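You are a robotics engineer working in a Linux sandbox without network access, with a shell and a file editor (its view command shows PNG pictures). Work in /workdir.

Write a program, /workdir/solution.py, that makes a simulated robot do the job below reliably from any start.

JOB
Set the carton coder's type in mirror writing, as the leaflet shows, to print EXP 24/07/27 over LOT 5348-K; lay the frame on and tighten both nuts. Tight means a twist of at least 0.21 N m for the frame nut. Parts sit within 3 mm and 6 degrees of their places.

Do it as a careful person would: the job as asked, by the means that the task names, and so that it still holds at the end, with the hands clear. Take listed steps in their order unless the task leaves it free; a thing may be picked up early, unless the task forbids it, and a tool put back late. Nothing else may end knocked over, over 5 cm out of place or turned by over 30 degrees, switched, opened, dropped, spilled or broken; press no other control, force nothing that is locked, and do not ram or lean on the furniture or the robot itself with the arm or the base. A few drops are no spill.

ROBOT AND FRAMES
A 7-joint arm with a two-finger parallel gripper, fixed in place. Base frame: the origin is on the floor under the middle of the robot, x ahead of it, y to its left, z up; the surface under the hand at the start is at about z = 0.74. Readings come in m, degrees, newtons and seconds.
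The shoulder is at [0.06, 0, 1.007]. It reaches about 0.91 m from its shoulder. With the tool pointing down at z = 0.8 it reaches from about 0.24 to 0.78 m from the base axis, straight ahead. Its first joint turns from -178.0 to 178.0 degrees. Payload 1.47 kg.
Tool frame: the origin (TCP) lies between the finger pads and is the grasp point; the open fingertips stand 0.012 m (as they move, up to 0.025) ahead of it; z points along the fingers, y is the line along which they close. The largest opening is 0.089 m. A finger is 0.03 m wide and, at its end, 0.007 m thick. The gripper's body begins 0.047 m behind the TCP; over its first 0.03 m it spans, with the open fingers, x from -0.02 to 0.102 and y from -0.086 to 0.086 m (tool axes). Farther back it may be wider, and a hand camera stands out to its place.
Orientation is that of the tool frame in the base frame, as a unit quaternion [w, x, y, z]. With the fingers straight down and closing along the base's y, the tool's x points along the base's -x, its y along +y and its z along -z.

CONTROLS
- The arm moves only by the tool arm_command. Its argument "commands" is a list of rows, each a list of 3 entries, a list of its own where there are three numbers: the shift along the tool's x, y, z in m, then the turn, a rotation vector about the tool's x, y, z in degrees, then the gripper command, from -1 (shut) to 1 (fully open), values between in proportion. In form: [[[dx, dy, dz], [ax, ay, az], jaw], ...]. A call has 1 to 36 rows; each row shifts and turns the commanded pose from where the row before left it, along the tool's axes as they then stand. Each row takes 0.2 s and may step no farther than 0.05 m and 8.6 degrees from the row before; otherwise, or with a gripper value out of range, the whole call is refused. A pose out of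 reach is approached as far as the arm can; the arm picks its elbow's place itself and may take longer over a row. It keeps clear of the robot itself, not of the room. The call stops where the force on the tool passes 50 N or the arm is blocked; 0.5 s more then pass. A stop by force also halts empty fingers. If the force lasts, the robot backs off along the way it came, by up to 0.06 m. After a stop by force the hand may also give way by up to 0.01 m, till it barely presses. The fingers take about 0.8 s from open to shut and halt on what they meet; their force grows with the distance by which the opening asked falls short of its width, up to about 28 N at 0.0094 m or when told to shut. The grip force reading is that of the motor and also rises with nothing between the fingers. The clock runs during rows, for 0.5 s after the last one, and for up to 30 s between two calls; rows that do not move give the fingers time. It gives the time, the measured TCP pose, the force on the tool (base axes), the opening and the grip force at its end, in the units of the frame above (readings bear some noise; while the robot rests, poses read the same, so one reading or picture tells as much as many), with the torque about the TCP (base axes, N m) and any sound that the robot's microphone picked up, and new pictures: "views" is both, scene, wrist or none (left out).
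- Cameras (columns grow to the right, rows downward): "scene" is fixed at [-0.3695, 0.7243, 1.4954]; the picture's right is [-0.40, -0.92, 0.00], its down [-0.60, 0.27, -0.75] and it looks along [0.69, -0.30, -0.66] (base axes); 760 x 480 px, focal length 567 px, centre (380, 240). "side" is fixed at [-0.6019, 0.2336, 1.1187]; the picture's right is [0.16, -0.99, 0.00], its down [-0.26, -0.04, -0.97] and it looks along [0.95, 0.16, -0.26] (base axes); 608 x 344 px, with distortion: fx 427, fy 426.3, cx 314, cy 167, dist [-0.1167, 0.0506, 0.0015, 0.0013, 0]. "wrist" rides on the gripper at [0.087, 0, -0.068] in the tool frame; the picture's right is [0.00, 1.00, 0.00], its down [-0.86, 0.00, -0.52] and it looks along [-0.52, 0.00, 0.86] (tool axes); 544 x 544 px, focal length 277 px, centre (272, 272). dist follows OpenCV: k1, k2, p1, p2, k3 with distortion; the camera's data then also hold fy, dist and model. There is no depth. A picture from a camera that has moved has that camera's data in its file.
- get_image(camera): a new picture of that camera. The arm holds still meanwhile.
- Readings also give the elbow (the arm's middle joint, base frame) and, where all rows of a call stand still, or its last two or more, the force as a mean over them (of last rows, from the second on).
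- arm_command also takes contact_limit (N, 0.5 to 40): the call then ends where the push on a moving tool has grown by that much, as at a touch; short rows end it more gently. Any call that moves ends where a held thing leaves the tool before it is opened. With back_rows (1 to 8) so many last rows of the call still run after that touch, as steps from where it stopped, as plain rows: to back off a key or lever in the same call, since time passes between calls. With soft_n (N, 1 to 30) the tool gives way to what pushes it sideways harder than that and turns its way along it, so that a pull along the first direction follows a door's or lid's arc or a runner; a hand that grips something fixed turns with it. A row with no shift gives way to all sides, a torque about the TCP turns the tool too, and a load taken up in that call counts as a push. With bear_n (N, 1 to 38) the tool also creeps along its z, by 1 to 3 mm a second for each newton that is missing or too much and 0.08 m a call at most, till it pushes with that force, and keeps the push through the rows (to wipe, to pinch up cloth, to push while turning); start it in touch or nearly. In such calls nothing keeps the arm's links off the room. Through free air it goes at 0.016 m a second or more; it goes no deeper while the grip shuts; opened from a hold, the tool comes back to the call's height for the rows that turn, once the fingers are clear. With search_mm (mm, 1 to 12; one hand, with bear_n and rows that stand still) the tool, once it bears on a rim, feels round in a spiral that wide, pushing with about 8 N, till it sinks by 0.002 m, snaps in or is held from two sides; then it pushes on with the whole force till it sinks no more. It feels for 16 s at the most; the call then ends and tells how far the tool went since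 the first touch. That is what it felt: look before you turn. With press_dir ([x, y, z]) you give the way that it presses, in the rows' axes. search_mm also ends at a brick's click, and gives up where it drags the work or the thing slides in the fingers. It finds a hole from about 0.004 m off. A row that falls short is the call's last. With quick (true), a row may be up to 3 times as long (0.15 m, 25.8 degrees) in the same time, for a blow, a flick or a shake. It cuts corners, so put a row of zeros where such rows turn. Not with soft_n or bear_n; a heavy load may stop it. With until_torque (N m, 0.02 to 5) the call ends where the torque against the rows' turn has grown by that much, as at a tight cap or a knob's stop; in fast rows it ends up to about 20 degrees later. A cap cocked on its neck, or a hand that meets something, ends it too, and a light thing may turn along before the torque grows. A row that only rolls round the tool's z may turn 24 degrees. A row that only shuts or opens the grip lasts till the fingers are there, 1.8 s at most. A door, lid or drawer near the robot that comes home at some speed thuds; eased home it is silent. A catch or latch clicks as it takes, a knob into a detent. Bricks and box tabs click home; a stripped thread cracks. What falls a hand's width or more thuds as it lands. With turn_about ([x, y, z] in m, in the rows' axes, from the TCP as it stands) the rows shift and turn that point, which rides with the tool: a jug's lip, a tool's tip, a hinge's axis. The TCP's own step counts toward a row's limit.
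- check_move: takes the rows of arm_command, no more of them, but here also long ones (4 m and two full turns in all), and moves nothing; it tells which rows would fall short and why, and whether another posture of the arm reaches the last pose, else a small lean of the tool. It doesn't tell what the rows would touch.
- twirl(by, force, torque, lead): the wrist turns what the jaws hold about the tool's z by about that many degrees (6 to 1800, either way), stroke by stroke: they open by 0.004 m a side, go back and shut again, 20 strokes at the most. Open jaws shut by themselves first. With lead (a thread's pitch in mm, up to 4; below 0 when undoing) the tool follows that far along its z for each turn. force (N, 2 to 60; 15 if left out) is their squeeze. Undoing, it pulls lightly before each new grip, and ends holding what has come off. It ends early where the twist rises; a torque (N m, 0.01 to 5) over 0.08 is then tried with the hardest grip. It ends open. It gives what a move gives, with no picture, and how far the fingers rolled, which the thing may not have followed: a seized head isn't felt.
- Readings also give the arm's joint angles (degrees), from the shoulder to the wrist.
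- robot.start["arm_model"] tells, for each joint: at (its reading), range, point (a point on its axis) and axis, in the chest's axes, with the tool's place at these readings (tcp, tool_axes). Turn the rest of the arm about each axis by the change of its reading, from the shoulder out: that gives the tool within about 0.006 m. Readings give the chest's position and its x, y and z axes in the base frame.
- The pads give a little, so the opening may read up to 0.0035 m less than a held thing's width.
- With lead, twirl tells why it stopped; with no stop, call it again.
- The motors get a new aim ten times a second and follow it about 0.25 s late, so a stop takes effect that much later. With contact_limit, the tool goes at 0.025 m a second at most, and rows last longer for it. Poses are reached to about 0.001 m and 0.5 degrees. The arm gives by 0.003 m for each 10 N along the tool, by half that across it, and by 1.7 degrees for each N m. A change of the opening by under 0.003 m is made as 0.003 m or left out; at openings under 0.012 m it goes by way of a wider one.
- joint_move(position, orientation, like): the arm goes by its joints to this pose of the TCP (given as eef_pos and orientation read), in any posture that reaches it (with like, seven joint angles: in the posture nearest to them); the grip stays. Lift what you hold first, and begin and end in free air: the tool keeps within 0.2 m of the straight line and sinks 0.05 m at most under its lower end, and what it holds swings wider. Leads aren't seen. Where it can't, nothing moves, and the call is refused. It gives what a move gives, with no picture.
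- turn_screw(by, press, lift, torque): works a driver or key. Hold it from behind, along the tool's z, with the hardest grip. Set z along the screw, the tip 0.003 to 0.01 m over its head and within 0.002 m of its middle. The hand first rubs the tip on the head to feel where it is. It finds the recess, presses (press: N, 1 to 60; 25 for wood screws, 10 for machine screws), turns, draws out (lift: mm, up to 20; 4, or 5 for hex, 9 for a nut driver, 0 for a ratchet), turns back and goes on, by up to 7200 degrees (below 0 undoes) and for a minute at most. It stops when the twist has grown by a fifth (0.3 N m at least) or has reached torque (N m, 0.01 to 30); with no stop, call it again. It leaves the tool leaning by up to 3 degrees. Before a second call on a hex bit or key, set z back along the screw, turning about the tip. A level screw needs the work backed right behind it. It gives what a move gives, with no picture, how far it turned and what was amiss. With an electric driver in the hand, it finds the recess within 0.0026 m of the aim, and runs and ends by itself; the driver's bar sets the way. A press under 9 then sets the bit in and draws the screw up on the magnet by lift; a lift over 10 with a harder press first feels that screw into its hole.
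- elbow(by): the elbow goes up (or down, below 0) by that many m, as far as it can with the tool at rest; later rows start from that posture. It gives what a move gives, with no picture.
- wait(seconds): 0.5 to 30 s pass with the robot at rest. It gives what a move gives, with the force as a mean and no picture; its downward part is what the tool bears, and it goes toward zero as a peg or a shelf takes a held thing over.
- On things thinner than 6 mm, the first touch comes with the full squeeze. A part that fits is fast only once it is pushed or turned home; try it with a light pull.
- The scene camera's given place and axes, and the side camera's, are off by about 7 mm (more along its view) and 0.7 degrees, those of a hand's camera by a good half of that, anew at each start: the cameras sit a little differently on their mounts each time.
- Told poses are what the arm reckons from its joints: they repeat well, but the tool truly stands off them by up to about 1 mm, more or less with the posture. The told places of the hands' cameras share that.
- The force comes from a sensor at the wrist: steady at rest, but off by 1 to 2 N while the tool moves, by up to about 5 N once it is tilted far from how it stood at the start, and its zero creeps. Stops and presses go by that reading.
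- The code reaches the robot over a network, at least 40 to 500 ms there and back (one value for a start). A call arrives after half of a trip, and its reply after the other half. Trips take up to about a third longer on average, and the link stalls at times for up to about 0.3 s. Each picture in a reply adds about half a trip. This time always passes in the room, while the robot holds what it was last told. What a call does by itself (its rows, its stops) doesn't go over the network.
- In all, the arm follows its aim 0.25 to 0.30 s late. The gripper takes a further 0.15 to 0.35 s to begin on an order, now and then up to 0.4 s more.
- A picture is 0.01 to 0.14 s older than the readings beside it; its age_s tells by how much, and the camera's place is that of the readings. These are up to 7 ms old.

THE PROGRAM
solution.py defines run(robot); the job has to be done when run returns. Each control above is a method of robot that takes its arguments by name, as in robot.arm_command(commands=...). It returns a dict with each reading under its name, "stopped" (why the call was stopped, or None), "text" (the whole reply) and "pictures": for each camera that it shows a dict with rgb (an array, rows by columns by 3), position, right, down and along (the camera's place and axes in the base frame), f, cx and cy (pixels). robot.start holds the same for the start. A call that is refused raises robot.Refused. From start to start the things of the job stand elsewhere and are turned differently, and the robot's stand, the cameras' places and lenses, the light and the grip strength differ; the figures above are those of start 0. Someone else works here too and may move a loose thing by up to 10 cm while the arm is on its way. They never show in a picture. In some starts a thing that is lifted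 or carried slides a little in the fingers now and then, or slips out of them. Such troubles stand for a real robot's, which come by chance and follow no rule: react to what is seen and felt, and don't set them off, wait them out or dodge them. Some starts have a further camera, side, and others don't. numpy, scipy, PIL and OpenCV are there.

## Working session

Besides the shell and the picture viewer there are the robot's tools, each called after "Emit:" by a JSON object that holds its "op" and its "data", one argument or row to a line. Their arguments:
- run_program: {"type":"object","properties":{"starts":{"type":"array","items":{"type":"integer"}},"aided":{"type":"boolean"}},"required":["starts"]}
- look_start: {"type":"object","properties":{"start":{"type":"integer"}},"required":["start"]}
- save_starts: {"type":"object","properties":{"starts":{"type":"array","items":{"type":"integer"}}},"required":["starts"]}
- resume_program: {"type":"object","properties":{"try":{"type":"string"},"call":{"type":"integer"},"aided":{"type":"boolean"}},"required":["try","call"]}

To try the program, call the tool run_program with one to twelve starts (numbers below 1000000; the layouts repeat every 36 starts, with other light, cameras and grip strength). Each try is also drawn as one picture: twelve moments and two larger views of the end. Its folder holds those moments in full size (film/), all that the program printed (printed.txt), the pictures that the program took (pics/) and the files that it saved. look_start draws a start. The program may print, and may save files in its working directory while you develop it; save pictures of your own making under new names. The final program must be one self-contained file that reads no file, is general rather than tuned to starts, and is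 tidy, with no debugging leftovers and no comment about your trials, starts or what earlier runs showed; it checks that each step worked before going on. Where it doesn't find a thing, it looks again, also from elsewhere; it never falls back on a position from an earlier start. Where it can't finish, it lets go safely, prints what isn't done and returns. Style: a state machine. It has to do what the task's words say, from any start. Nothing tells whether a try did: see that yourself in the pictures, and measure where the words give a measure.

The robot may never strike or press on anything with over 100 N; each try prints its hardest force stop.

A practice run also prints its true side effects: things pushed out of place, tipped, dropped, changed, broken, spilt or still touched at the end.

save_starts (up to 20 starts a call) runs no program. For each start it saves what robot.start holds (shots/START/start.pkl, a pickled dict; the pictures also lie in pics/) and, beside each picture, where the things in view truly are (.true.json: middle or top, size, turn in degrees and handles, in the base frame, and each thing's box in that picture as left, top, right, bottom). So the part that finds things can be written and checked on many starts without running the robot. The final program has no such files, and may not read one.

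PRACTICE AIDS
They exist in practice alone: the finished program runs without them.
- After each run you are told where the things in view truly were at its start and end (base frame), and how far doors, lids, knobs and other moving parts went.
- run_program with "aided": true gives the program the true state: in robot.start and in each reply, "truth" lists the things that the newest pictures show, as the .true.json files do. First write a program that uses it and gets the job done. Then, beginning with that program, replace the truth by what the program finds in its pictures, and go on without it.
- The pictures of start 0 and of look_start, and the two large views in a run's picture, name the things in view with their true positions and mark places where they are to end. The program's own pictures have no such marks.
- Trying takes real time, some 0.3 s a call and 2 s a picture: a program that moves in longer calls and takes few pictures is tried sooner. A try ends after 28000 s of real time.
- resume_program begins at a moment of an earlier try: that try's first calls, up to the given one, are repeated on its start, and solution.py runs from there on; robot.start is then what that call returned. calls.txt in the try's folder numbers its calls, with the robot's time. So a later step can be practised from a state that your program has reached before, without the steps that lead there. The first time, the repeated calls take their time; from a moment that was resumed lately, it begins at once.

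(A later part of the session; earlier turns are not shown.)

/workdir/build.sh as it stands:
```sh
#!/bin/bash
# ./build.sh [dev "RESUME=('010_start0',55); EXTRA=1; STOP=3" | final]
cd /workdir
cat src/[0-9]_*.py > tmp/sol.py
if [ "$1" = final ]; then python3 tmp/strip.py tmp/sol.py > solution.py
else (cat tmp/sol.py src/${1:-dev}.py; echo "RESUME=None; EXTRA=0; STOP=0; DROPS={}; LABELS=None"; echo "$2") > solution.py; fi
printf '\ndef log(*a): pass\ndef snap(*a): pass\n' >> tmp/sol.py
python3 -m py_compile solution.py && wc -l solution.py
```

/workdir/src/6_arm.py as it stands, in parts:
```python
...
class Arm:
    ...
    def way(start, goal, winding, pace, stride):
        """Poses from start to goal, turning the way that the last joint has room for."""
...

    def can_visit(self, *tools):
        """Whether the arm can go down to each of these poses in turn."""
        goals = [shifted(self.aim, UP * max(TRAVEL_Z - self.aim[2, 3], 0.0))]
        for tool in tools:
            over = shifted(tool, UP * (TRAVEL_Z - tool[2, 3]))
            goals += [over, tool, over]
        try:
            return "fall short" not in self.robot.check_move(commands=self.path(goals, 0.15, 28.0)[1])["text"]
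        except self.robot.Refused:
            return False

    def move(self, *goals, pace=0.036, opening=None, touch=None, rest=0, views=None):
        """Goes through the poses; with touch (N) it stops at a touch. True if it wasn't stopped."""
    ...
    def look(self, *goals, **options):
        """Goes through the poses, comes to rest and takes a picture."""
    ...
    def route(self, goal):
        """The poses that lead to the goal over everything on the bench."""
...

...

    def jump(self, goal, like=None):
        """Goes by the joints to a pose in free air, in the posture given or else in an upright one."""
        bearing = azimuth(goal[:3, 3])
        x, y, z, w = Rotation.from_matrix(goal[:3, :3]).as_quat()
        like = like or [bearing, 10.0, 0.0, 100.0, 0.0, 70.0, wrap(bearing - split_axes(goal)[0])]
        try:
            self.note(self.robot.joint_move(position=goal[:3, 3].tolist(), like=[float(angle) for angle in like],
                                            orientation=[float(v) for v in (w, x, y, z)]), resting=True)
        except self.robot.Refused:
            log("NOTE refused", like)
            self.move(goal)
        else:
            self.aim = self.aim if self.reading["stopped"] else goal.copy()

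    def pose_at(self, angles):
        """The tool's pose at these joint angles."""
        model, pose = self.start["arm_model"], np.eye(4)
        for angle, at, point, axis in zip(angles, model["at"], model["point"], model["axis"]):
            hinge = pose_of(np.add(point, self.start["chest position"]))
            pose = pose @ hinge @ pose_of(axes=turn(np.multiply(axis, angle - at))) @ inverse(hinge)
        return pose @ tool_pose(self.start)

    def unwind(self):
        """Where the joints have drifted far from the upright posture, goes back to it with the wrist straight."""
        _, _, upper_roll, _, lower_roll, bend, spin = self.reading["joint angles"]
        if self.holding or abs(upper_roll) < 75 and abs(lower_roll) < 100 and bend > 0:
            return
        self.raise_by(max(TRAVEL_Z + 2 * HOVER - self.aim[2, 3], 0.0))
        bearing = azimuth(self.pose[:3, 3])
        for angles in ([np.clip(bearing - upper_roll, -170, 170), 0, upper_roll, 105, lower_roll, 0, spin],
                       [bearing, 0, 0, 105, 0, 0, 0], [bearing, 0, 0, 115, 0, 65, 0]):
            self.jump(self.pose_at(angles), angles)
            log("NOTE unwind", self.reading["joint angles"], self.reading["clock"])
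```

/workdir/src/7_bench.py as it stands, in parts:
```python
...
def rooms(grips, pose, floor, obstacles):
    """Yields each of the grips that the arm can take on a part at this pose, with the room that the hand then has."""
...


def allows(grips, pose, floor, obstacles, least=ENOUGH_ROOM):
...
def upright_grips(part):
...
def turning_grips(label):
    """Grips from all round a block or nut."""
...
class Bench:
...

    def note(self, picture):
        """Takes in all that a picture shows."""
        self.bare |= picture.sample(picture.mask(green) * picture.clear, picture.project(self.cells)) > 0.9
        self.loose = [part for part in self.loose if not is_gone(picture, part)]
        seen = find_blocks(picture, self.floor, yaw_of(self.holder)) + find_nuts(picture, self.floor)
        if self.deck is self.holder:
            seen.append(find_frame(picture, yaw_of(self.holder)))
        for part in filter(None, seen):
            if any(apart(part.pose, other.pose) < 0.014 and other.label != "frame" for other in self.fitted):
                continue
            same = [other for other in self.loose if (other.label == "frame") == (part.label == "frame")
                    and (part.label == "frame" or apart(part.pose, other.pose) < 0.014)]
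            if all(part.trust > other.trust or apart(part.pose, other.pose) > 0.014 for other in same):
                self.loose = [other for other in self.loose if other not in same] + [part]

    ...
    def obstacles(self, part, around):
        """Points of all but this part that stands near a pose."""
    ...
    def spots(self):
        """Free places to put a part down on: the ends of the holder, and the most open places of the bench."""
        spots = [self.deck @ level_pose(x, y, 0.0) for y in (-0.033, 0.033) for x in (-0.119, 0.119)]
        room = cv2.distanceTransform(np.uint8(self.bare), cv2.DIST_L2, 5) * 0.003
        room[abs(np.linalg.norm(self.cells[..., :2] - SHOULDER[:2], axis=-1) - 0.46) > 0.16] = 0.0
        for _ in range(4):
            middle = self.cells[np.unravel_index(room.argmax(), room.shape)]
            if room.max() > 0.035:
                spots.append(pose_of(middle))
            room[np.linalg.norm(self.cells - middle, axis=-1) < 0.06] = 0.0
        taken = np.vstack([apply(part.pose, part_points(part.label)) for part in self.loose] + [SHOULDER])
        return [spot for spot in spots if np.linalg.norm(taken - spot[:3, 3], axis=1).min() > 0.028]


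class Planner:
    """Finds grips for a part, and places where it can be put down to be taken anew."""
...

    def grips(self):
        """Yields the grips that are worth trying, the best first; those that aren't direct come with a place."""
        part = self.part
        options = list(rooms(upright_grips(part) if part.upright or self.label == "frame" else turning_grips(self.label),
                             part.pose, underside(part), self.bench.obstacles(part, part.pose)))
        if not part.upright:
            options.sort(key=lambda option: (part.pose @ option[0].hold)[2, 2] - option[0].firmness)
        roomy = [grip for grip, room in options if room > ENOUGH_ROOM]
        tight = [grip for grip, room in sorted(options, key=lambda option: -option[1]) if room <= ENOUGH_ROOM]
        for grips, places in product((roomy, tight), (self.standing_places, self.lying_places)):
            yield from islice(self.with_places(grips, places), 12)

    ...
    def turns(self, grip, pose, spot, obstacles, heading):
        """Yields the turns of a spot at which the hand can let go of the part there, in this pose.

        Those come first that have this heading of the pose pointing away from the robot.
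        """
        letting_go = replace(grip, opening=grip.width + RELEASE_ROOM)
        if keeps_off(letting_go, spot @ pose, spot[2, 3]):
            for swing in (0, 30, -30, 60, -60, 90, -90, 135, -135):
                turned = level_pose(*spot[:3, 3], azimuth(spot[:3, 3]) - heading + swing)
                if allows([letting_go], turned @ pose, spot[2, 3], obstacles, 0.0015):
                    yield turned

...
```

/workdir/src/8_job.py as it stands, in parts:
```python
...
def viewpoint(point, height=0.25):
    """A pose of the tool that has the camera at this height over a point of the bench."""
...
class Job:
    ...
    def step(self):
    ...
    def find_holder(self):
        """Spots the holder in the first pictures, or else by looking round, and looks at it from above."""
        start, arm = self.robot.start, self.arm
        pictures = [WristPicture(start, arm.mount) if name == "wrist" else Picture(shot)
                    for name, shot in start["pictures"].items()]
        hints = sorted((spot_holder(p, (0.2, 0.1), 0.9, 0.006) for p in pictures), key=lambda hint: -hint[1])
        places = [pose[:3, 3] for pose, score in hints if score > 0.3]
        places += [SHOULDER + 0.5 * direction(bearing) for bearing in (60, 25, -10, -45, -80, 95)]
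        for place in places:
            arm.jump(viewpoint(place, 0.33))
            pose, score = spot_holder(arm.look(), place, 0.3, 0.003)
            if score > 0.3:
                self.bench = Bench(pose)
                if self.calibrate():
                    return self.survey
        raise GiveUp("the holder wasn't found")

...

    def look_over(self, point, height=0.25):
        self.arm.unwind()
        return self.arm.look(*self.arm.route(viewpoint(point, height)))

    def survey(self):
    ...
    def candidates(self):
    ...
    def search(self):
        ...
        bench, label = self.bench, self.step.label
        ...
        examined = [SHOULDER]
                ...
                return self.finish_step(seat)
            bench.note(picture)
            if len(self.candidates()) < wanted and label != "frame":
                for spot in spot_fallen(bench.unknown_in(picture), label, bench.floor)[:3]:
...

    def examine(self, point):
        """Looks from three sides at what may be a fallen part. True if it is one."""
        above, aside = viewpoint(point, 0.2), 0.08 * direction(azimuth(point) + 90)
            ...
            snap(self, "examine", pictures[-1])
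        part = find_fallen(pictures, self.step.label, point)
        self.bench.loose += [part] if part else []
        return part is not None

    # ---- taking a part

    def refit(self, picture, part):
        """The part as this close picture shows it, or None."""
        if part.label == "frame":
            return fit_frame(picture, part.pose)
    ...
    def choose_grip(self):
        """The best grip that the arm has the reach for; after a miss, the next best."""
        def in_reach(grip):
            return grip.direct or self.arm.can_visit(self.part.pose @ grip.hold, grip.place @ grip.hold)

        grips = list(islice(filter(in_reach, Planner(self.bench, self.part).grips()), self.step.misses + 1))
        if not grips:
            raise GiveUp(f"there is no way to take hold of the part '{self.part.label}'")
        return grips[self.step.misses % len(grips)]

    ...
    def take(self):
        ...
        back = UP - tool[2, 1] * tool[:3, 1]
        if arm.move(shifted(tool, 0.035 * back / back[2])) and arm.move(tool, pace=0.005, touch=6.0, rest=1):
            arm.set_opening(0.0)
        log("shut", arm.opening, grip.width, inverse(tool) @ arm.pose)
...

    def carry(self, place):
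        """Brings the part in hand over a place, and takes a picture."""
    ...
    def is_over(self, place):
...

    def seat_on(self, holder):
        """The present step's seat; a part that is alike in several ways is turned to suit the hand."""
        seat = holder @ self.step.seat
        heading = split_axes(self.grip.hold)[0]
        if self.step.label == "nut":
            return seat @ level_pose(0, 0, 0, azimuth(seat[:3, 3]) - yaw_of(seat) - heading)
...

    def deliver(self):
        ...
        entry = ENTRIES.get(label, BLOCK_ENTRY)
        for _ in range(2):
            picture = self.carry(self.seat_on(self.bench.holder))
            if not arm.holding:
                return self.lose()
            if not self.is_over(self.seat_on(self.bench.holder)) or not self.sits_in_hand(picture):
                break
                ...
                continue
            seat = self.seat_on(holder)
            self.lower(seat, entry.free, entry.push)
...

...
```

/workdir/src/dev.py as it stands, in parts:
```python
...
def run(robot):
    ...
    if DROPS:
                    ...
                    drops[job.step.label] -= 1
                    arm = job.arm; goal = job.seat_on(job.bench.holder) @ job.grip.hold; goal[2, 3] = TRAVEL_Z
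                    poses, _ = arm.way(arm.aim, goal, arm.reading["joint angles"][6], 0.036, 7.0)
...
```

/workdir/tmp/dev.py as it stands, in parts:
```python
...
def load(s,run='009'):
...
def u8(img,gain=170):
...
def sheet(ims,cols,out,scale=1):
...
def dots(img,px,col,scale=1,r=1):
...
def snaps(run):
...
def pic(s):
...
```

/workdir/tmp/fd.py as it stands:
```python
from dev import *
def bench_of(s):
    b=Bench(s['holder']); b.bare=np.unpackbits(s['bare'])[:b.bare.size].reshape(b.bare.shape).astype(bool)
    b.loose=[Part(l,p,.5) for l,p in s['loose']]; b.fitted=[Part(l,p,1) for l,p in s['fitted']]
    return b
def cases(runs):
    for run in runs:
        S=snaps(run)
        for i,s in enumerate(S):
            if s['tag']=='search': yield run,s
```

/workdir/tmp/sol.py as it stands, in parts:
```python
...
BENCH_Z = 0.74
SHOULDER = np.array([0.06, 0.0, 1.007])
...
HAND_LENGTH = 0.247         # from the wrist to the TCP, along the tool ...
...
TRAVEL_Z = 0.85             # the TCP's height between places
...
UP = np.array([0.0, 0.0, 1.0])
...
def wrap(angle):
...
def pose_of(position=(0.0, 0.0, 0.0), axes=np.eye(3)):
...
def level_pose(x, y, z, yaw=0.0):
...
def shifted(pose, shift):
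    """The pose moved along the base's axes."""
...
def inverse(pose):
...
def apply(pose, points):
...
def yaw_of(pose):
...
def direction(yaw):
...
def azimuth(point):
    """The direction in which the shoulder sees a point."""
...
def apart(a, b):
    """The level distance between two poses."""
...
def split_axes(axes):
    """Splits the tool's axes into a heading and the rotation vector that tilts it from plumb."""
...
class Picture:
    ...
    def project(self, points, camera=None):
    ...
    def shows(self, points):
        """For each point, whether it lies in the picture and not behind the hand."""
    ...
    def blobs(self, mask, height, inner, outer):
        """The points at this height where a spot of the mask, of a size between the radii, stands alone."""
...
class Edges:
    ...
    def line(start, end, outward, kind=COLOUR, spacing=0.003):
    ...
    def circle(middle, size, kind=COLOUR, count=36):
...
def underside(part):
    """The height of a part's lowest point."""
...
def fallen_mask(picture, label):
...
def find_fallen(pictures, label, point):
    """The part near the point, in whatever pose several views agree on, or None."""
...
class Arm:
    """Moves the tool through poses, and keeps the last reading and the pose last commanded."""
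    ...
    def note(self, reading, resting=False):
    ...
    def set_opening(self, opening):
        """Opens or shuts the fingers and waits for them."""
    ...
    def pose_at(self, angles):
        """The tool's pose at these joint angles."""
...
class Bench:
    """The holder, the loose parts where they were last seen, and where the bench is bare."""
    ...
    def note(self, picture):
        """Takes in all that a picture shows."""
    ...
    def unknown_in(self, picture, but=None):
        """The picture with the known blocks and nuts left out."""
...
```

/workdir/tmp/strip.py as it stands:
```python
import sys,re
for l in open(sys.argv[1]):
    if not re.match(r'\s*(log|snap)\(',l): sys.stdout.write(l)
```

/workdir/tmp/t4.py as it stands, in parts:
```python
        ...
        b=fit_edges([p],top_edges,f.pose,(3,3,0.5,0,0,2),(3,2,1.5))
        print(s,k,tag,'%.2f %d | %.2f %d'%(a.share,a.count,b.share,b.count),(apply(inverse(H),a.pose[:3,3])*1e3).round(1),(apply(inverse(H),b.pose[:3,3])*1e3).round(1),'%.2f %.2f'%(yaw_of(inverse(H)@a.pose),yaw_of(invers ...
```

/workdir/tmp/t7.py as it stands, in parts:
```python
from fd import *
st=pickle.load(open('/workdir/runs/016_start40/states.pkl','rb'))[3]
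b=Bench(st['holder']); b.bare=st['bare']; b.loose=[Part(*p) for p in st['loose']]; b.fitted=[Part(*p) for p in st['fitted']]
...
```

View /workdir/runs/024_start14/film.png

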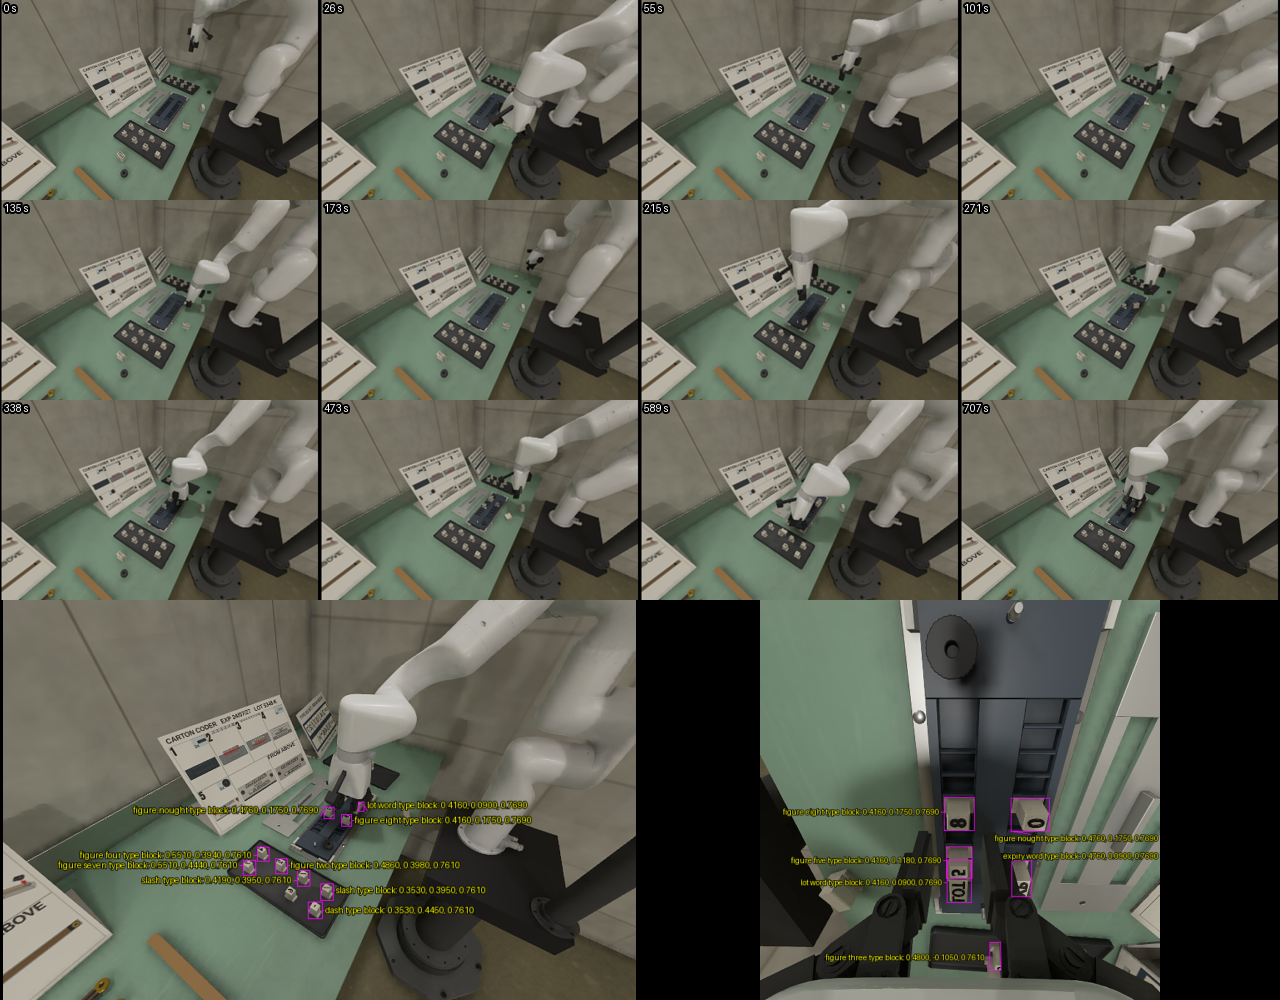

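```bash
cd /workdir/tmp; cat > t12.py <<'E'
from fd import *
ims=[]
for run in ('024_start0','024_start3','024_start14','024_start28','016_start40','016_start47'):
    st=pickle.load(open(f'/workdir/runs/{run}/states.pkl','rb'))[-1]
    b=Bench(st['holder']); im=u8(st['bare']*1.0)
    def px(p): 
        q=apply(inverse(b.holder),p); return (int(q[0]/0.003+220),int(q[1]/0.003+120))
    for y in (-.2,-.1,0,.1,.2,.3): cv2.line(im,(0,int(y/.003+120)),(441,int(y/.003+120)),(0,120,0),1)
    for x in np.arange(-.6,.61,.1): cv2.line(im,(int(x/.003+220),0),(int(x/.003+220),241),(0,120,0),1)
    for r in (.3,.62): cv2.circle(im,px(SHOULDER),int(r/.003),(255,0,0),1)
    st0=pickle.load(open(f'/workdir/runs/{run}/states.pkl','rb'))[0]
    for l,p,t in st0['loose']: cv2.circle(im,px(p[:3,3]),3,(0,0,255) if l!='nut' else (255,0,255),-1)
    im=im[::-1].copy(); cv2.putText(im,run+' %.2f %.2f'%tuple(apply(inverse(b.holder),SHOULDER)[:2]),(2,14),0,0.5,(0,255,255),1); ims.append(im)
sheet(ims,3,'v1.png')
E
python3 t12.py
```

```text
(no output)
```

View /workdir/tmp/v1.png

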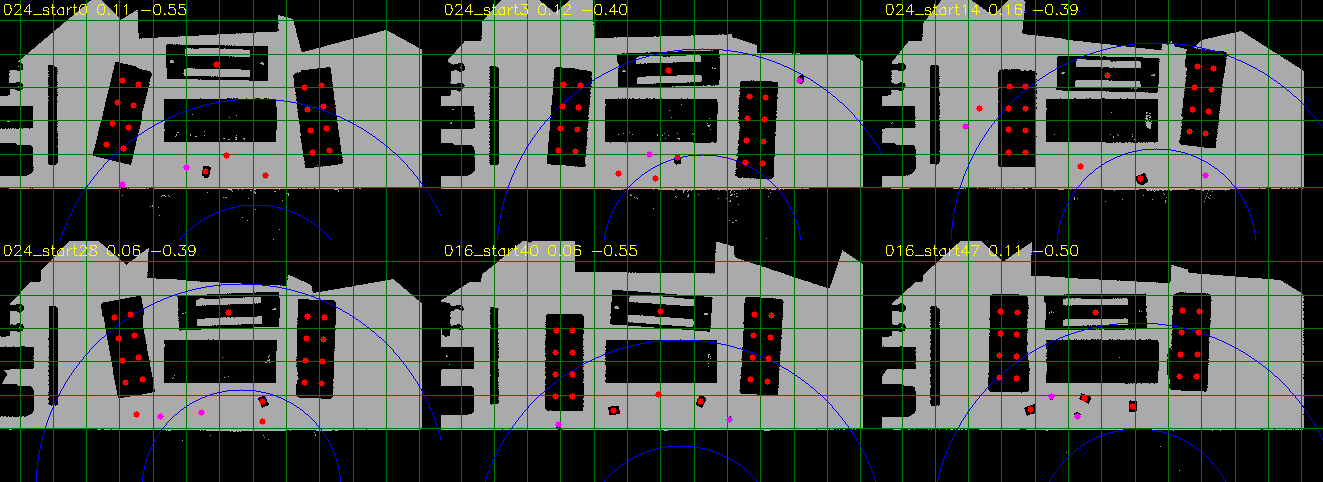

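```bash
cd /workdir; cat > src/exp3.py <<'E'
import pickle
def log(*a): pass
def snap(*a): pass
def run(robot):
    st = pickle.load(open("/workdir/runs/024_start28/states.pkl", "rb"))[0]
    robot.start = robot.arm_command(commands=[[[0, 0, 0], [0, 0, 0], 1.0]], views="wrist")
    arm = Arm(robot); arm.start = st["start"]
    def show(t): print(t, arm.reading["joint angles"], np.round(arm.pose[:3, 3], 2), "%.1f" % arm.reading["clock"], arm.reading["stopped"])
    def go(a):
        goal = arm.pose_at(a); x, y, z, w = Rotation.from_matrix(goal[:3, :3]).as_quat()
        try:
            o = robot.joint_move(position=goal[:3, 3].tolist(), like=[float(v) for v in a], orientation=[float(v) for v in (w, x, y, z)])
            arm.note(o, resting=True); show(np.round(a)); print("   ", [l for l in o["text"].split("\n") if l.split(":")[0] not in ("clock", "eef_pos", "orientation", "force", "mean force", "wrist_torque", "width", "grip_force", "joint angles", "elbow", "joints allow a turn about the tool's z of", "chest position", "chest axes")])
        except robot.Refused as e: print("refused", a, str(e)[:300])
    show("start")
    b = 10.0
    go([b - 130, -10, 130, 105, 0, 60, 0])
    go([b - 130, -25, 130, 95, 0, 60, 0])
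    go([b, 25, 0, 80, 0, 75, 0])
    go([b, 25, 0, 80, 0, 75, 0])
    go([b, -25, 0, 125, 0, 75, 0])
    go([b, 25, 0, 80, 0, 75, 0])
E
./build.sh exp3 ""
```

```text
2055 solution.py
```

Emit:
{"op": "resume_program", "data": {
  "try": "024_start28",
  "call": 9
}}

```text
start 28: the program ran to its end; ended at 44 s after 7 calls; force stops 0; side effects: none; picture: runs/025_start28/film.png
truly, at the start (base frame, m): expiry word type block middle [0.268, -0.063, 0.757], turned 27.0 degrees; figure two type block middle [0.515, -0.244, 0.761], turned -92.0 degrees; figure four type block middle [0.582, -0.197, 0.761], turned -92.0 degrees; slash type block middle [0.458, 0.311, 0.761], turned -80.0 degrees; figure nought type block middle [0.383, -0.24, 0.761], turned -92.0 degrees; figure seven type block middle [0.579, 0.383, 0.761], turned -80.0 degrees; slash type block middle [0.393, 0.299, 0.761], turned -80.0 degrees; figure two type block middle [0.523, 0.322, 0.761], turned -80.0 degrees; figure seven type block middle [0.581, -0.247, 0.761], turned -92.0 degrees; lot word type block middle [0.288, 0.316, 0.757], turned 152.0 degrees; figure five type block middle [0.385, -0.19, 0.761], turned -92.0 degrees; figure three type block middle [0.451, -0.192, 0.761], turned -92.0 degrees; figure four type block middle [0.588, 0.334, 0.761], turned -80.0 degrees; figure eight type block middle [0.514, 0.372, 0.761], turned -80.0 degrees; dash type block middle [0.384, 0.348, 0.761], turned -80.0 degrees; letter k type block middle [0.516, -0.194, 0.761], turned -92.0 degrees
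truly, at the end (base frame, m): expiry word type block middle [0.268, -0.063, 0.757], turned 27.0 degrees; figure two type block middle [0.515, -0.244, 0.761], turned -92.0 degrees; figure four type block middle [0.582, -0.197, 0.761], turned -92.0 degrees; slash type block middle [0.458, 0.311, 0.761], turned -80.0 degrees; figure nought type block middle [0.383, -0.24, 0.761], turned -92.0 degrees; figure seven type block middle [0.579, 0.383, 0.761], turned -80.0 degrees; slash type block middle [0.393, 0.299, 0.761], turned -80.0 degrees; figure two type block middle [0.523, 0.322, 0.761], turned -80.0 degrees; figure seven type block middle [0.581, -0.247, 0.761], turned -92.0 degrees; lot word type block middle [0.288, 0.316, 0.757], turned 152.0 degrees; figure five type block middle [0.385, -0.19, 0.761], turned -92.0 degrees; figure three type block middle [0.451, -0.192, 0.761], turned -92.0 degrees; figure four type block middle [0.588, 0.334, 0.761], turned -80.0 degrees; figure eight type block middle [0.514, 0.372, 0.761], turned -80.0 degrees; dash type block middle [0.384, 0.348, 0.761], turned -80.0 degrees; letter k type block middle [0.516, -0.194, 0.761], turned -92.0 degrees
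start [-25.1, -11.1, 85.0, 130.3, 23.6, 26.5, -17.1] [0.32 0.46 0.95] 31.1 None
[-120.  -10.  130.  105.    0.   60.    0.] [-114.6, -11.6, 123.6, 104.7, 2.6, 60.3, -1.9] [0.6  0.1  1.01] 34.1 None
    []
[-120.  -25.  130.   95.    0.   60.    0.] [-116.8, -27.1, 125.3, 94.6, 3.4, 60.5, -2.3] [0.64 0.12 0.99] 35.4 None
    []
[10. 25.  0. 80.  0. 75.  0.] [9.5, 25.1, 0.5, 79.9, 0.0, 74.9, 0.1] [0.65 0.1  0.99] 38.8 None
    []
[10. 25.  0. 80.  0. 75.  0.] [9.4, 25.0, 0.6, 80.0, 0.0, 74.9, 0.1] [0.65 0.1  0.99] 39.9 None
    []
[ 10. -25.   0. 125.   0.  75.   0.] [9.0, -25.0, 0.7, 125.0, 0.4, 75.0, -0.3] [0.43 0.06 1.07] 41.9 None
    []
[10. 25.  0. 80.  0. 75.  0.] [9.0, 25.1, 1.3, 79.9, -0.6, 75.0, 0.6] [0.65 0.1  0.99] 43.9 None
    []
```

```bash
cd /workdir; python3 - <<'E'
p='src/6_arm.py'; s=open(p).read()
a=s.index('    def jump(self'); b=s.index('    def pose_at(')
s=s[:a]+'''    def jump(self, goal, like=None):
        """Goes by the joints to a pose in free air, in the posture given or else in an upright one. False if it can't."""
        bearing = azimuth(goal[:3, 3])
        x, y, z, w = Rotation.from_matrix(goal[:3, :3]).as_quat()
        like = like or [bearing, 10.0, 0.0, 100.0, 0.0, 70.0, wrap(bearing - split_axes(goal)[0])]
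        try:
            self.note(self.robot.joint_move(position=goal[:3, 3].tolist(), like=[float(angle) for angle in like],
                                            orientation=[float(v) for v in (w, x, y, z)]), resting=True)
        except self.robot.Refused:
            log("NOTE refused", like)
            return False
        self.aim = self.aim if self.reading["stopped"] else goal.copy()
        return not self.reading["stopped"]

'''+s[b:]
a=s.index('    def unwind(self')
s=s[:a]+'''    def unwind(self, bearing):
        """Brings joints that have drifted far back to the upright posture, drawn in and facing this way.

        False if there was no need.
        """
        _, _, upper_roll, _, lower_roll, bend, _ = self.reading["joint angles"]
        if self.holding or abs(upper_roll) < 45 and abs(lower_roll) < 70 and bend > 0:
            return False
        log("NOTE unwind", self.reading["joint angles"])
        self.move(*self.route(pose_of(SHOULDER + 0.38 * direction(bearing), self.aim[:3, :3])))
        base, _, upper_roll, _, lower_roll, _, spin = self.reading["joint angles"]
        upright = [bearing, -20, 0, 125, 0, 75, 0]
        if not self.jump(self.pose_at(upright), upright):
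            wrist_straight = [base, -20 * np.cos(np.radians(upper_roll)), upper_roll, 125, lower_roll, 0, spin]
            for angles in (wrist_straight, upright[:5] + [0, 0], upright):
                self.jump(self.pose_at(angles), angles)
        log("NOTE unwound", self.reading["joint angles"])
        return True
'''
s=s.replace("over = shifted(tool, UP * (TRAVEL_Z - tool[2, 3]))\n            goals","over = shifted(tool, UP * max(TRAVEL_Z - tool[2, 3], 0.0))\n            goals")
open(p,'w').write(s)

p='src/8_job.py'; s=open(p).read()
s=s.replace('''            arm.jump(viewpoint(place, 0.33))
''','''            if not arm.jump(viewpoint(place, 0.33)):
                arm.move(viewpoint(place, 0.33))
''')
s=s.replace('''    def look_over(self, point, height=0.25):
        self.arm.unwind()
        return self.arm.look(*self.arm.route(viewpoint(point, height)))
''','''    def can_visit(self, *tools):
        """Whether the arm gets to these poses, if need be after going back to its upright posture."""
        arm = self.arm
        return arm.can_visit(*tools) or arm.unwind(azimuth(self.bench.holder[:3, 3])) and arm.can_visit(*tools)

    def look_over(self, point, height=0.25):
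        view = viewpoint(point, height)
        self.can_visit(view)
        return self.arm.look(*self.arm.route(view))
''')
a=s.index('        def in_reach(grip):'); b=s.index('        if not grips:')
s=s[:a]+'''        def in_reach(grip):
            place = self.seat_for(grip, self.bench.holder) if grip.direct else grip.place
            return self.can_visit(self.part.pose @ grip.hold, place @ grip.hold)

        planner = Planner(self.bench, self.part)
        grips = list(islice(filter(in_reach, planner.grips()), self.step.misses + 1)) or list(islice(planner.grips(), 1))
'''+s[b:]
s=s.replace("        arm.unwind()\n","")
s=s.replace("def seat_on(self, holder):","def seat_for(self, grip, holder):").replace("heading = split_axes(self.grip.hold)[0]\n        if self.step","heading = split_axes(grip.hold)[0]\n        if self.step")
s=s.replace('''        for _ in range(2):
            picture = self.carry(self.seat_on(self.bench.holder))
''','''        for _ in range(2):
            seat = self.seat_for(self.grip, self.bench.holder)
            picture = self.carry(seat)
''').replace("if not self.is_over(self.seat_on(self.bench.holder)) or","if not self.is_over(seat) or").replace("seat = self.seat_on(holder)","seat = self.seat_for(self.grip, holder)")
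open(p,'w').write(s)

p='src/7_bench.py'; s=open(p).read()
s=s.replace('''    def grips(self):
''','''    def stays_in_front(self, tool):
        """Whether the wrist keeps away from the leaflets behind the frame and from a wall beside the bench."""
        tcp, wrist = apply(inverse(self.bench.holder) @ tool, (0 * UP, -HAND_LENGTH * UP))
        return wrist[1] < max(0.2, tcp[1] + 0.01) and abs(wrist[0]) < max(0.48, abs(tcp[0]) + 0.01)

    def grips(self):
''')
s=s.replace('''        options = list(rooms(upright_grips(part) if part.upright or self.label == "frame" else turning_grips(self.label),
                             part.pose, underside(part), self.bench.obstacles(part, part.pose)))
''','''        grips = upright_grips(part) if part.upright or self.label == "frame" else turning_grips(self.label)
        options = [(grip, room) for grip, room in rooms(grips, part.pose, underside(part), self.bench.obstacles(part, part.pose))
                   if self.stays_in_front(part.pose @ grip.hold)]
''')
s=s.replace('''                if allows([letting_go], turned @ pose, spot[2, 3], obstacles, 0.0015):''','''                if self.stays_in_front(turned @ pose @ grip.hold) \\
                        and allows([letting_go], turned @ pose, spot[2, 3], obstacles, 0.0015):''')
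s=s.replace('''        room[abs(np.linalg.norm(self.cells[..., :2] - SHOULDER[:2], axis=-1) - 0.46) > 0.16] = 0.0
''','''        room[abs(np.linalg.norm(self.cells[..., :2] - SHOULDER[:2], axis=-1) - 0.46) > 0.16] = 0.0
        room[np.linalg.norm(self.cells - self.holder[:3, 3], axis=-1) > 0.45] = 0.0
''')
open(p,'w').write(s)
p='src/dev.py'; s=open(p).read()
s=s.replace("job.seat_on(job.bench.holder)","job.seat_for(job.grip, job.bench.holder)")
open(p,'w').write(s)
E
./build.sh dev ""; cat tmp/v1.py; grep -E "^\[(20[3-9]|21[0-9])\]" runs/024_start28/log.txt | cut -c1-150; cd tmp; python3 v1.py 024_start28 search 203 217
```

```text
2154 solution.py
from dev import *
run=sys.argv[1]; tags=sys.argv[2].split(','); lo=int(sys.argv[3]); hi=int(sys.argv[4])
S=[s for s in snaps(run) if s['tag'] in tags and lo<=s['call']<=hi]
ims=[]
for s in S[:12]:
    p=pic(s); im=u8(p.rgb); cv2.putText(im,'%s %d'%(s['tag'],s['call']),(5,20),0,0.7,(0,0,255),2); ims.append(im)
sheet(ims,4 if len(ims)>6 else 3,'/workdir/tmp/v1.png',float(sys.argv[5]) if len(sys.argv)>5 else 0.8)
[203] NOTE drop LOT <385.9 65.6 850.0|153.70 93.42 0.22>
[203] LOST <385.9 65.6 850.0|153.70 93.42 0.22>
[203] == search LOT clock 483 real 395
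[204] sits 0.1265 LOT
[204] collar 0.9326 0.5455
[204] collar 0.6742 0.4333
[204] spot <238.4 79.1 750.0|90.26 -24.19 46.72> 0.5022
[204] spot <242.3 165.6 758.0|-14.31 68.59 101.53> 0.4778
[204] spot <240.4 -63.7 750.0|-38.68 93.37 80.18> 0.4641
[207] fallen <217.2 80.1 720.7|110.99 -125.18 -46.88> 0.3142 104 17
[210] fallen <242.1 146.3 756.8|54.82 10.96 74.31> 0.2329 133 26
[213] fallen <224.9 -69.4 732.3|105.42 -74.11 13.99> 0.3994 125 21
[214] sits 0.0549 LOT
[214] collar 0.8090 0.4333
[214] collar 0.9556 0.6000
[214] spot <239.7 139.3 745.9|89.31 -56.42 17.85> 0.3286
[214] spot <242.6 77.3 742.0|127.76 -24.17 56.90> 0.2785
[214] spot <387.1 18.4 736.1|110.40 -110.40 -29.58> 0.3092
[214] spot <383.0 89.7 761.3|-14.47 48.02 88.22> 0.2548
[215] collar 0.9556 0.5583
[215] collar 0.7067 0.3838
[215] spot <238.9 209.5 750.0|90.26 -24.19 46.72> 0.3382
[215] spot <387.9 181.9 736.1|110.40 -110.40 -29.58> 0.3282
[215] spot <382.9 137.0 761.3|47.26 -14.24 81.63> 0.2078
[215] spot <238.9 271.3 750.0|90.26 -24.19 46.72> 0.2724
[216] sits 0.2194 LOT
[216] spot <244.5 -132.7 754.1|-13.09 84.52 89.95> 0.3975
[216] spot <388.9 -89.7 736.1|106.55 -106.55 -10.45> 0.3544
[216] spot <383.5 -35.5 761.3|-14.47 48.02 88.22> 0.2671
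[216] spot <499.2 -67.6 750.0|-61.52 -80.18 -80.18> 0.2380
[216] GIVEUP the part 'LOT' wasn't found
```

View /workdir/tmp/v1.png

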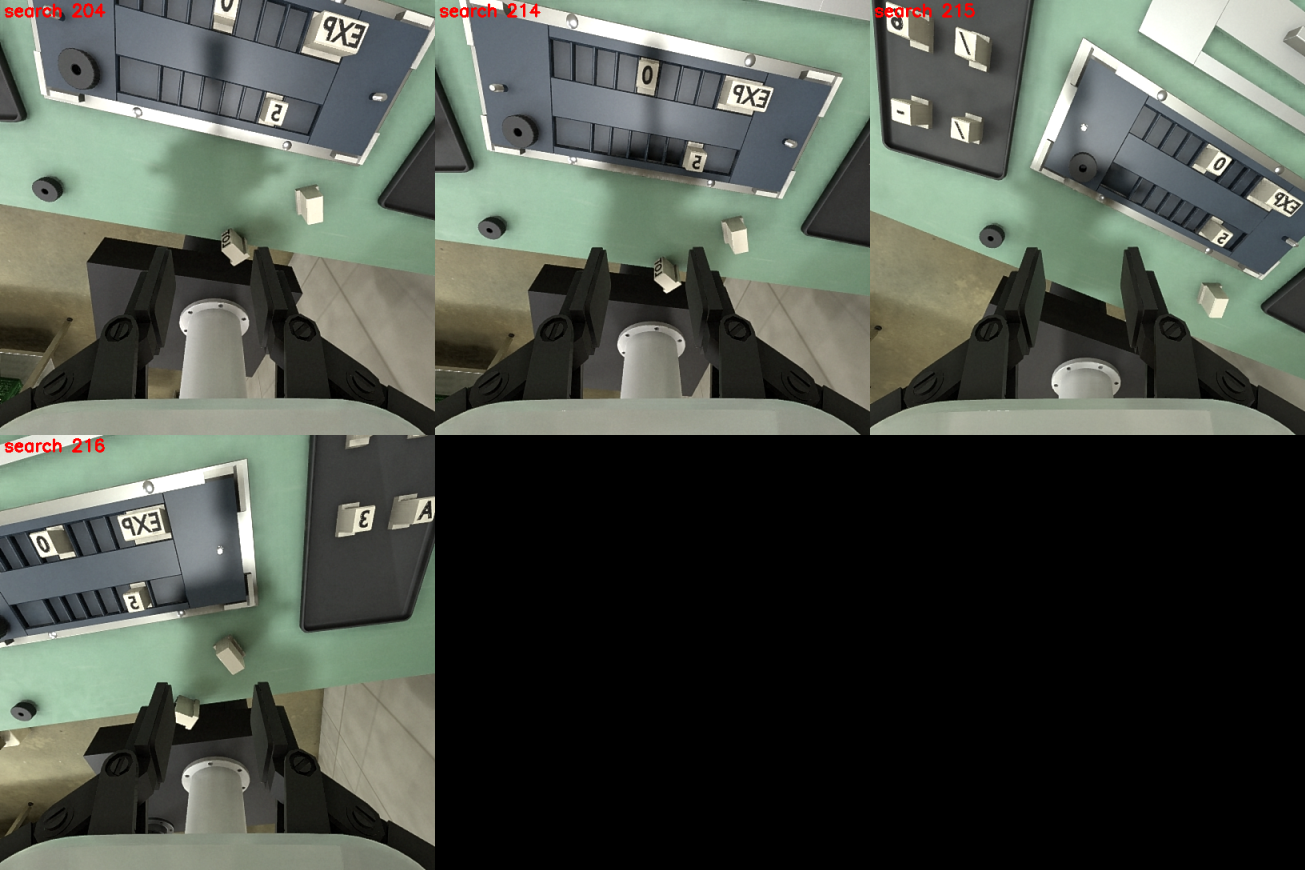

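```bash
cd /workdir/tmp; cat > t13.py <<'E'
from fd import *
S=[s for s in snaps('024_start28') if s['tag']=='search' and s['call'] in (204,214,216)]
ims=[]
for s in S:
    b=bench_of(s); p=b.unknown_in(pic(s)); m=fallen_mask(p,'LOT')
    im=u8(m*p.clear+0.2*(1-p.clear)); 
    for q in p.blobs(m,BENCH_Z+.02,.008,.032): dots(im,p.project(q),(0,0,255),1,3)
    ims.append(im[200:420,150:400]); ims.append(u8(p.rgb)[200:420,150:400])
    print([(l,q[:3,3].round(3).tolist()) for l,q in s['loose'] if q[0,3]<.33])
sheet(ims,6,'v1.png',1)
E
python3 t13.py; grep -E "^\[(22[2-9]|23[0-9]|24[01])\]" ../runs/024_start3/log.txt | grep -E "shut|miss|approach |refit|\+" | cut -c1-250;  grep -E "^\[(2[2-9]|3[0-3]|22[2-9]|23[0-9]|24[01])\]" ../runs/024_start14/log.txt | grep -E "shut|miss|approach |refit|\+" | cut -c1-250
```

```text
[('nut', [0.282, 0.244, 0.756]), ('blank', [0.328, -0.063, 0.772])]
[('nut', [0.282, 0.244, 0.756]), ('blank', [0.328, -0.063, 0.772]), ('blank', [0.248, 0.011, 0.772])]
[('nut', [0.282, 0.244, 0.756]), ('blank', [0.328, -0.063, 0.772]), ('blank', [0.248, 0.011, 0.772])]
[226] == approach 8 clock 559 real 471
[228] refit 0.7753 69
[228] approach 8<519.9 -101.7 767.9|-101.95 -35.34 -101.33> t0.00 8<520.1 -102.1 768.0|-102.67 -35.37 -100.59> t0.00 grip(h0 l45 z-2 o29 relay w18 f0.42) <537.1 -135.9 792.6|-2.41 -5.67 -46.05> [7.8, 36.2, -9.8, 92.2, -20.7, 87.8, 142.1]
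[230] shut 0.0289 0.0180 <7.3 -0.3 -8.2|-0.28 0.01 -0.22>
[230] NOTE miss stopped in row 8: the force on the tool changed by as much as was asked; the commanded pose now lies on the row's line, as far along as the tool got 0.0289
[236] == approach 8 clock 590 real 498
[239] refit 0.8764 78
[239] approach 8<522.4 -104.2 767.8|-27.77 86.20 32.90> t0.00 8<522.4 -104.4 767.9|-27.77 86.88 32.74> t0.00 grip(h180 l45 z-2 o29 relay w18 f0.42) <330.8 -259.4 792.9|-0.05 12.00 0.51> [14.0, 38.7, -19.0, 90.0, -14.9, 88.2, 140.2]
[241] shut 0.0289 0.0180 <6.6 0.9 -8.2|-0.01 0.06 -0.45>
[241] NOTE miss stopped in row 8: the force on the tool changed by as much as was asked; the commanded pose now lies on the row's line, as far along as the tool got 0.0289
[29] == approach 0 clock 93 real 92
[31] refit 0.7129 72
[31] approach 0<358.4 61.0 748.7|129.54 10.06 -112.99> t0.00 0<358.9 61.0 748.6|129.95 9.99 -112.78> t0.00 grip(h180 l98 z-4 o29 relay w18 f0.90) <363.9 -297.9 753.5|-90.14 36.81 108.96> [9.9, -15.4, 2.7, 161.1, -1.2, 34.2, 3.3]
[33] shut 0.0289 0.0180 <0.5 0.3 -0.7|0.03 -0.36 -0.30>
[33] NOTE miss stopped in row 9: the force on the tool changed by as much as was asked; the commanded pose now lies on the row's line, as far along as the tool got 0.0289
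[226] == approach 8 clock 565 real 477
[228] refit 0.8986 62
[228] approach 8<460.5 379.2 752.7|78.26 -73.44 -63.33> t0.00 8<460.5 379.2 752.7|78.56 -72.95 -63.11> t0.00 grip(h90 l75 z4 o26 relay w15 f0.46) <466.9 290.2 794.5|15.80 -25.21 -113.72> [70.8, 19.4, -24.9, 126.5, -25.2, 19.8, 68.7]
[230] shut 0.0260 0.0152 <3.2 -0.3 -6.4|-0.27 -0.30 0.30>
[230] NOTE miss stopped in row 9: the force on the tool changed by as much as was asked; the commanded pose now lies on the row's line, as far along as the tool got 0.0260
[236] == approach 8 clock 594 real 504
[239] refit 0.9701 65
[239] approach 8<461.1 379.7 753.1|78.04 -73.45 -62.94> t0.00 8<461.0 380.1 753.2|77.91 -73.90 -63.04> t0.00 grip(h172 l90 z-16 o43 relay w32 f0.42) <423.0 -301.7 748.9|49.87 -106.31 -90.24> [47.4, 19.7, -6.0, 120.7, 5.6, 27.3, -56.2]
[241] shut 0.0432 0.0320 <1.3 0.8 -4.0|0.14 0.27 -0.21>
[241] NOTE miss stopped in row 9: the force on the tool changed by as much as was asked; the commanded pose now lies on the row's line, as far along as the tool got 0.0432
```

View /workdir/tmp/v1.png

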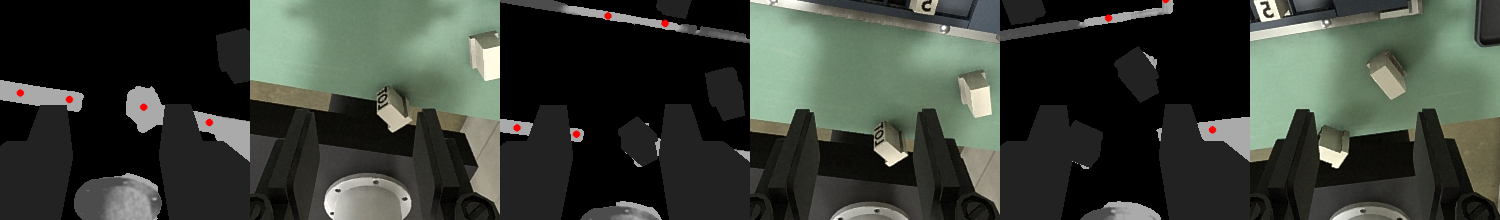

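```bash
cd /workdir; python3 - <<'E'
p='src/8_job.py'; s=open(p).read()
s=s.replace('''            bench.note(picture)
            if len(self.candidates()) < wanted and label''','''            bench.note(picture, but="blank")     # from afar, any wide block on its side looks blank
            if len(self.candidates()) < wanted and label''')
s=s.replace('''        """Looks from three sides at what may be a fallen part. True if it is one."""''','''        """Looks from three sides at what may be the missing part. True if it is."""''')
s=s.replace('''        part = find_fallen(pictures, self.step.label, point)
        self.bench.loose += [part] if part else []
        return part is not None
''','''        part = find_fallen(pictures, self.step.label, point)
        if part is None:
            return False
        if part.pose[2, 2] > np.cos(np.radians(3.0)):
            level = replace(part, pose=level_pose(*part.pose[:3, 3], yaw_of(part.pose)))
            part = next(filter(None, (self.refit(picture, level) for picture in pictures)), part)
        self.bench.loose.append(part)
        return part.label == self.step.label
''')
s=s.replace('''        if arm.move(shifted(tool, 0.035 * back / back[2])) and arm.move(tool, pace=0.005, touch=6.0, rest=1):
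            arm.set_opening(0.0)''','''        if arm.move(shifted(tool, 0.035 * back / back[2])):
            arm.move(tool, pace=0.005, touch=6.0, rest=1)
        if np.linalg.norm(arm.pose[:3, 3] - tool[:3, 3]) < 0.003:
            arm.set_opening(0.0)''')
open(p,'w').write(s)
p='src/7_bench.py'; s=open(p).read()
s=s.replace('''    def note(self, picture):
        """Takes in all that a picture shows."""''','''    def note(self, picture, but=None):
        """Takes in all that a picture shows, but for parts with this label."""''')
s=s.replace('''            if any(apart(part.pose, other.pose) < 0.014 and other.label != "frame" for other in self.fitted):
                continue''','''            if part.label == but or any(apart(part.pose, other.pose) < 0.014 and other.label != "frame"
                                        for other in self.fitted):
                continue''')
open(p,'w').write(s)
E
./build.sh dev "LABELS=['K','blank','3','nut','EXP','-']; DROPS={l:1 for l in LABELS}"
```

```text
2162 solution.py
```

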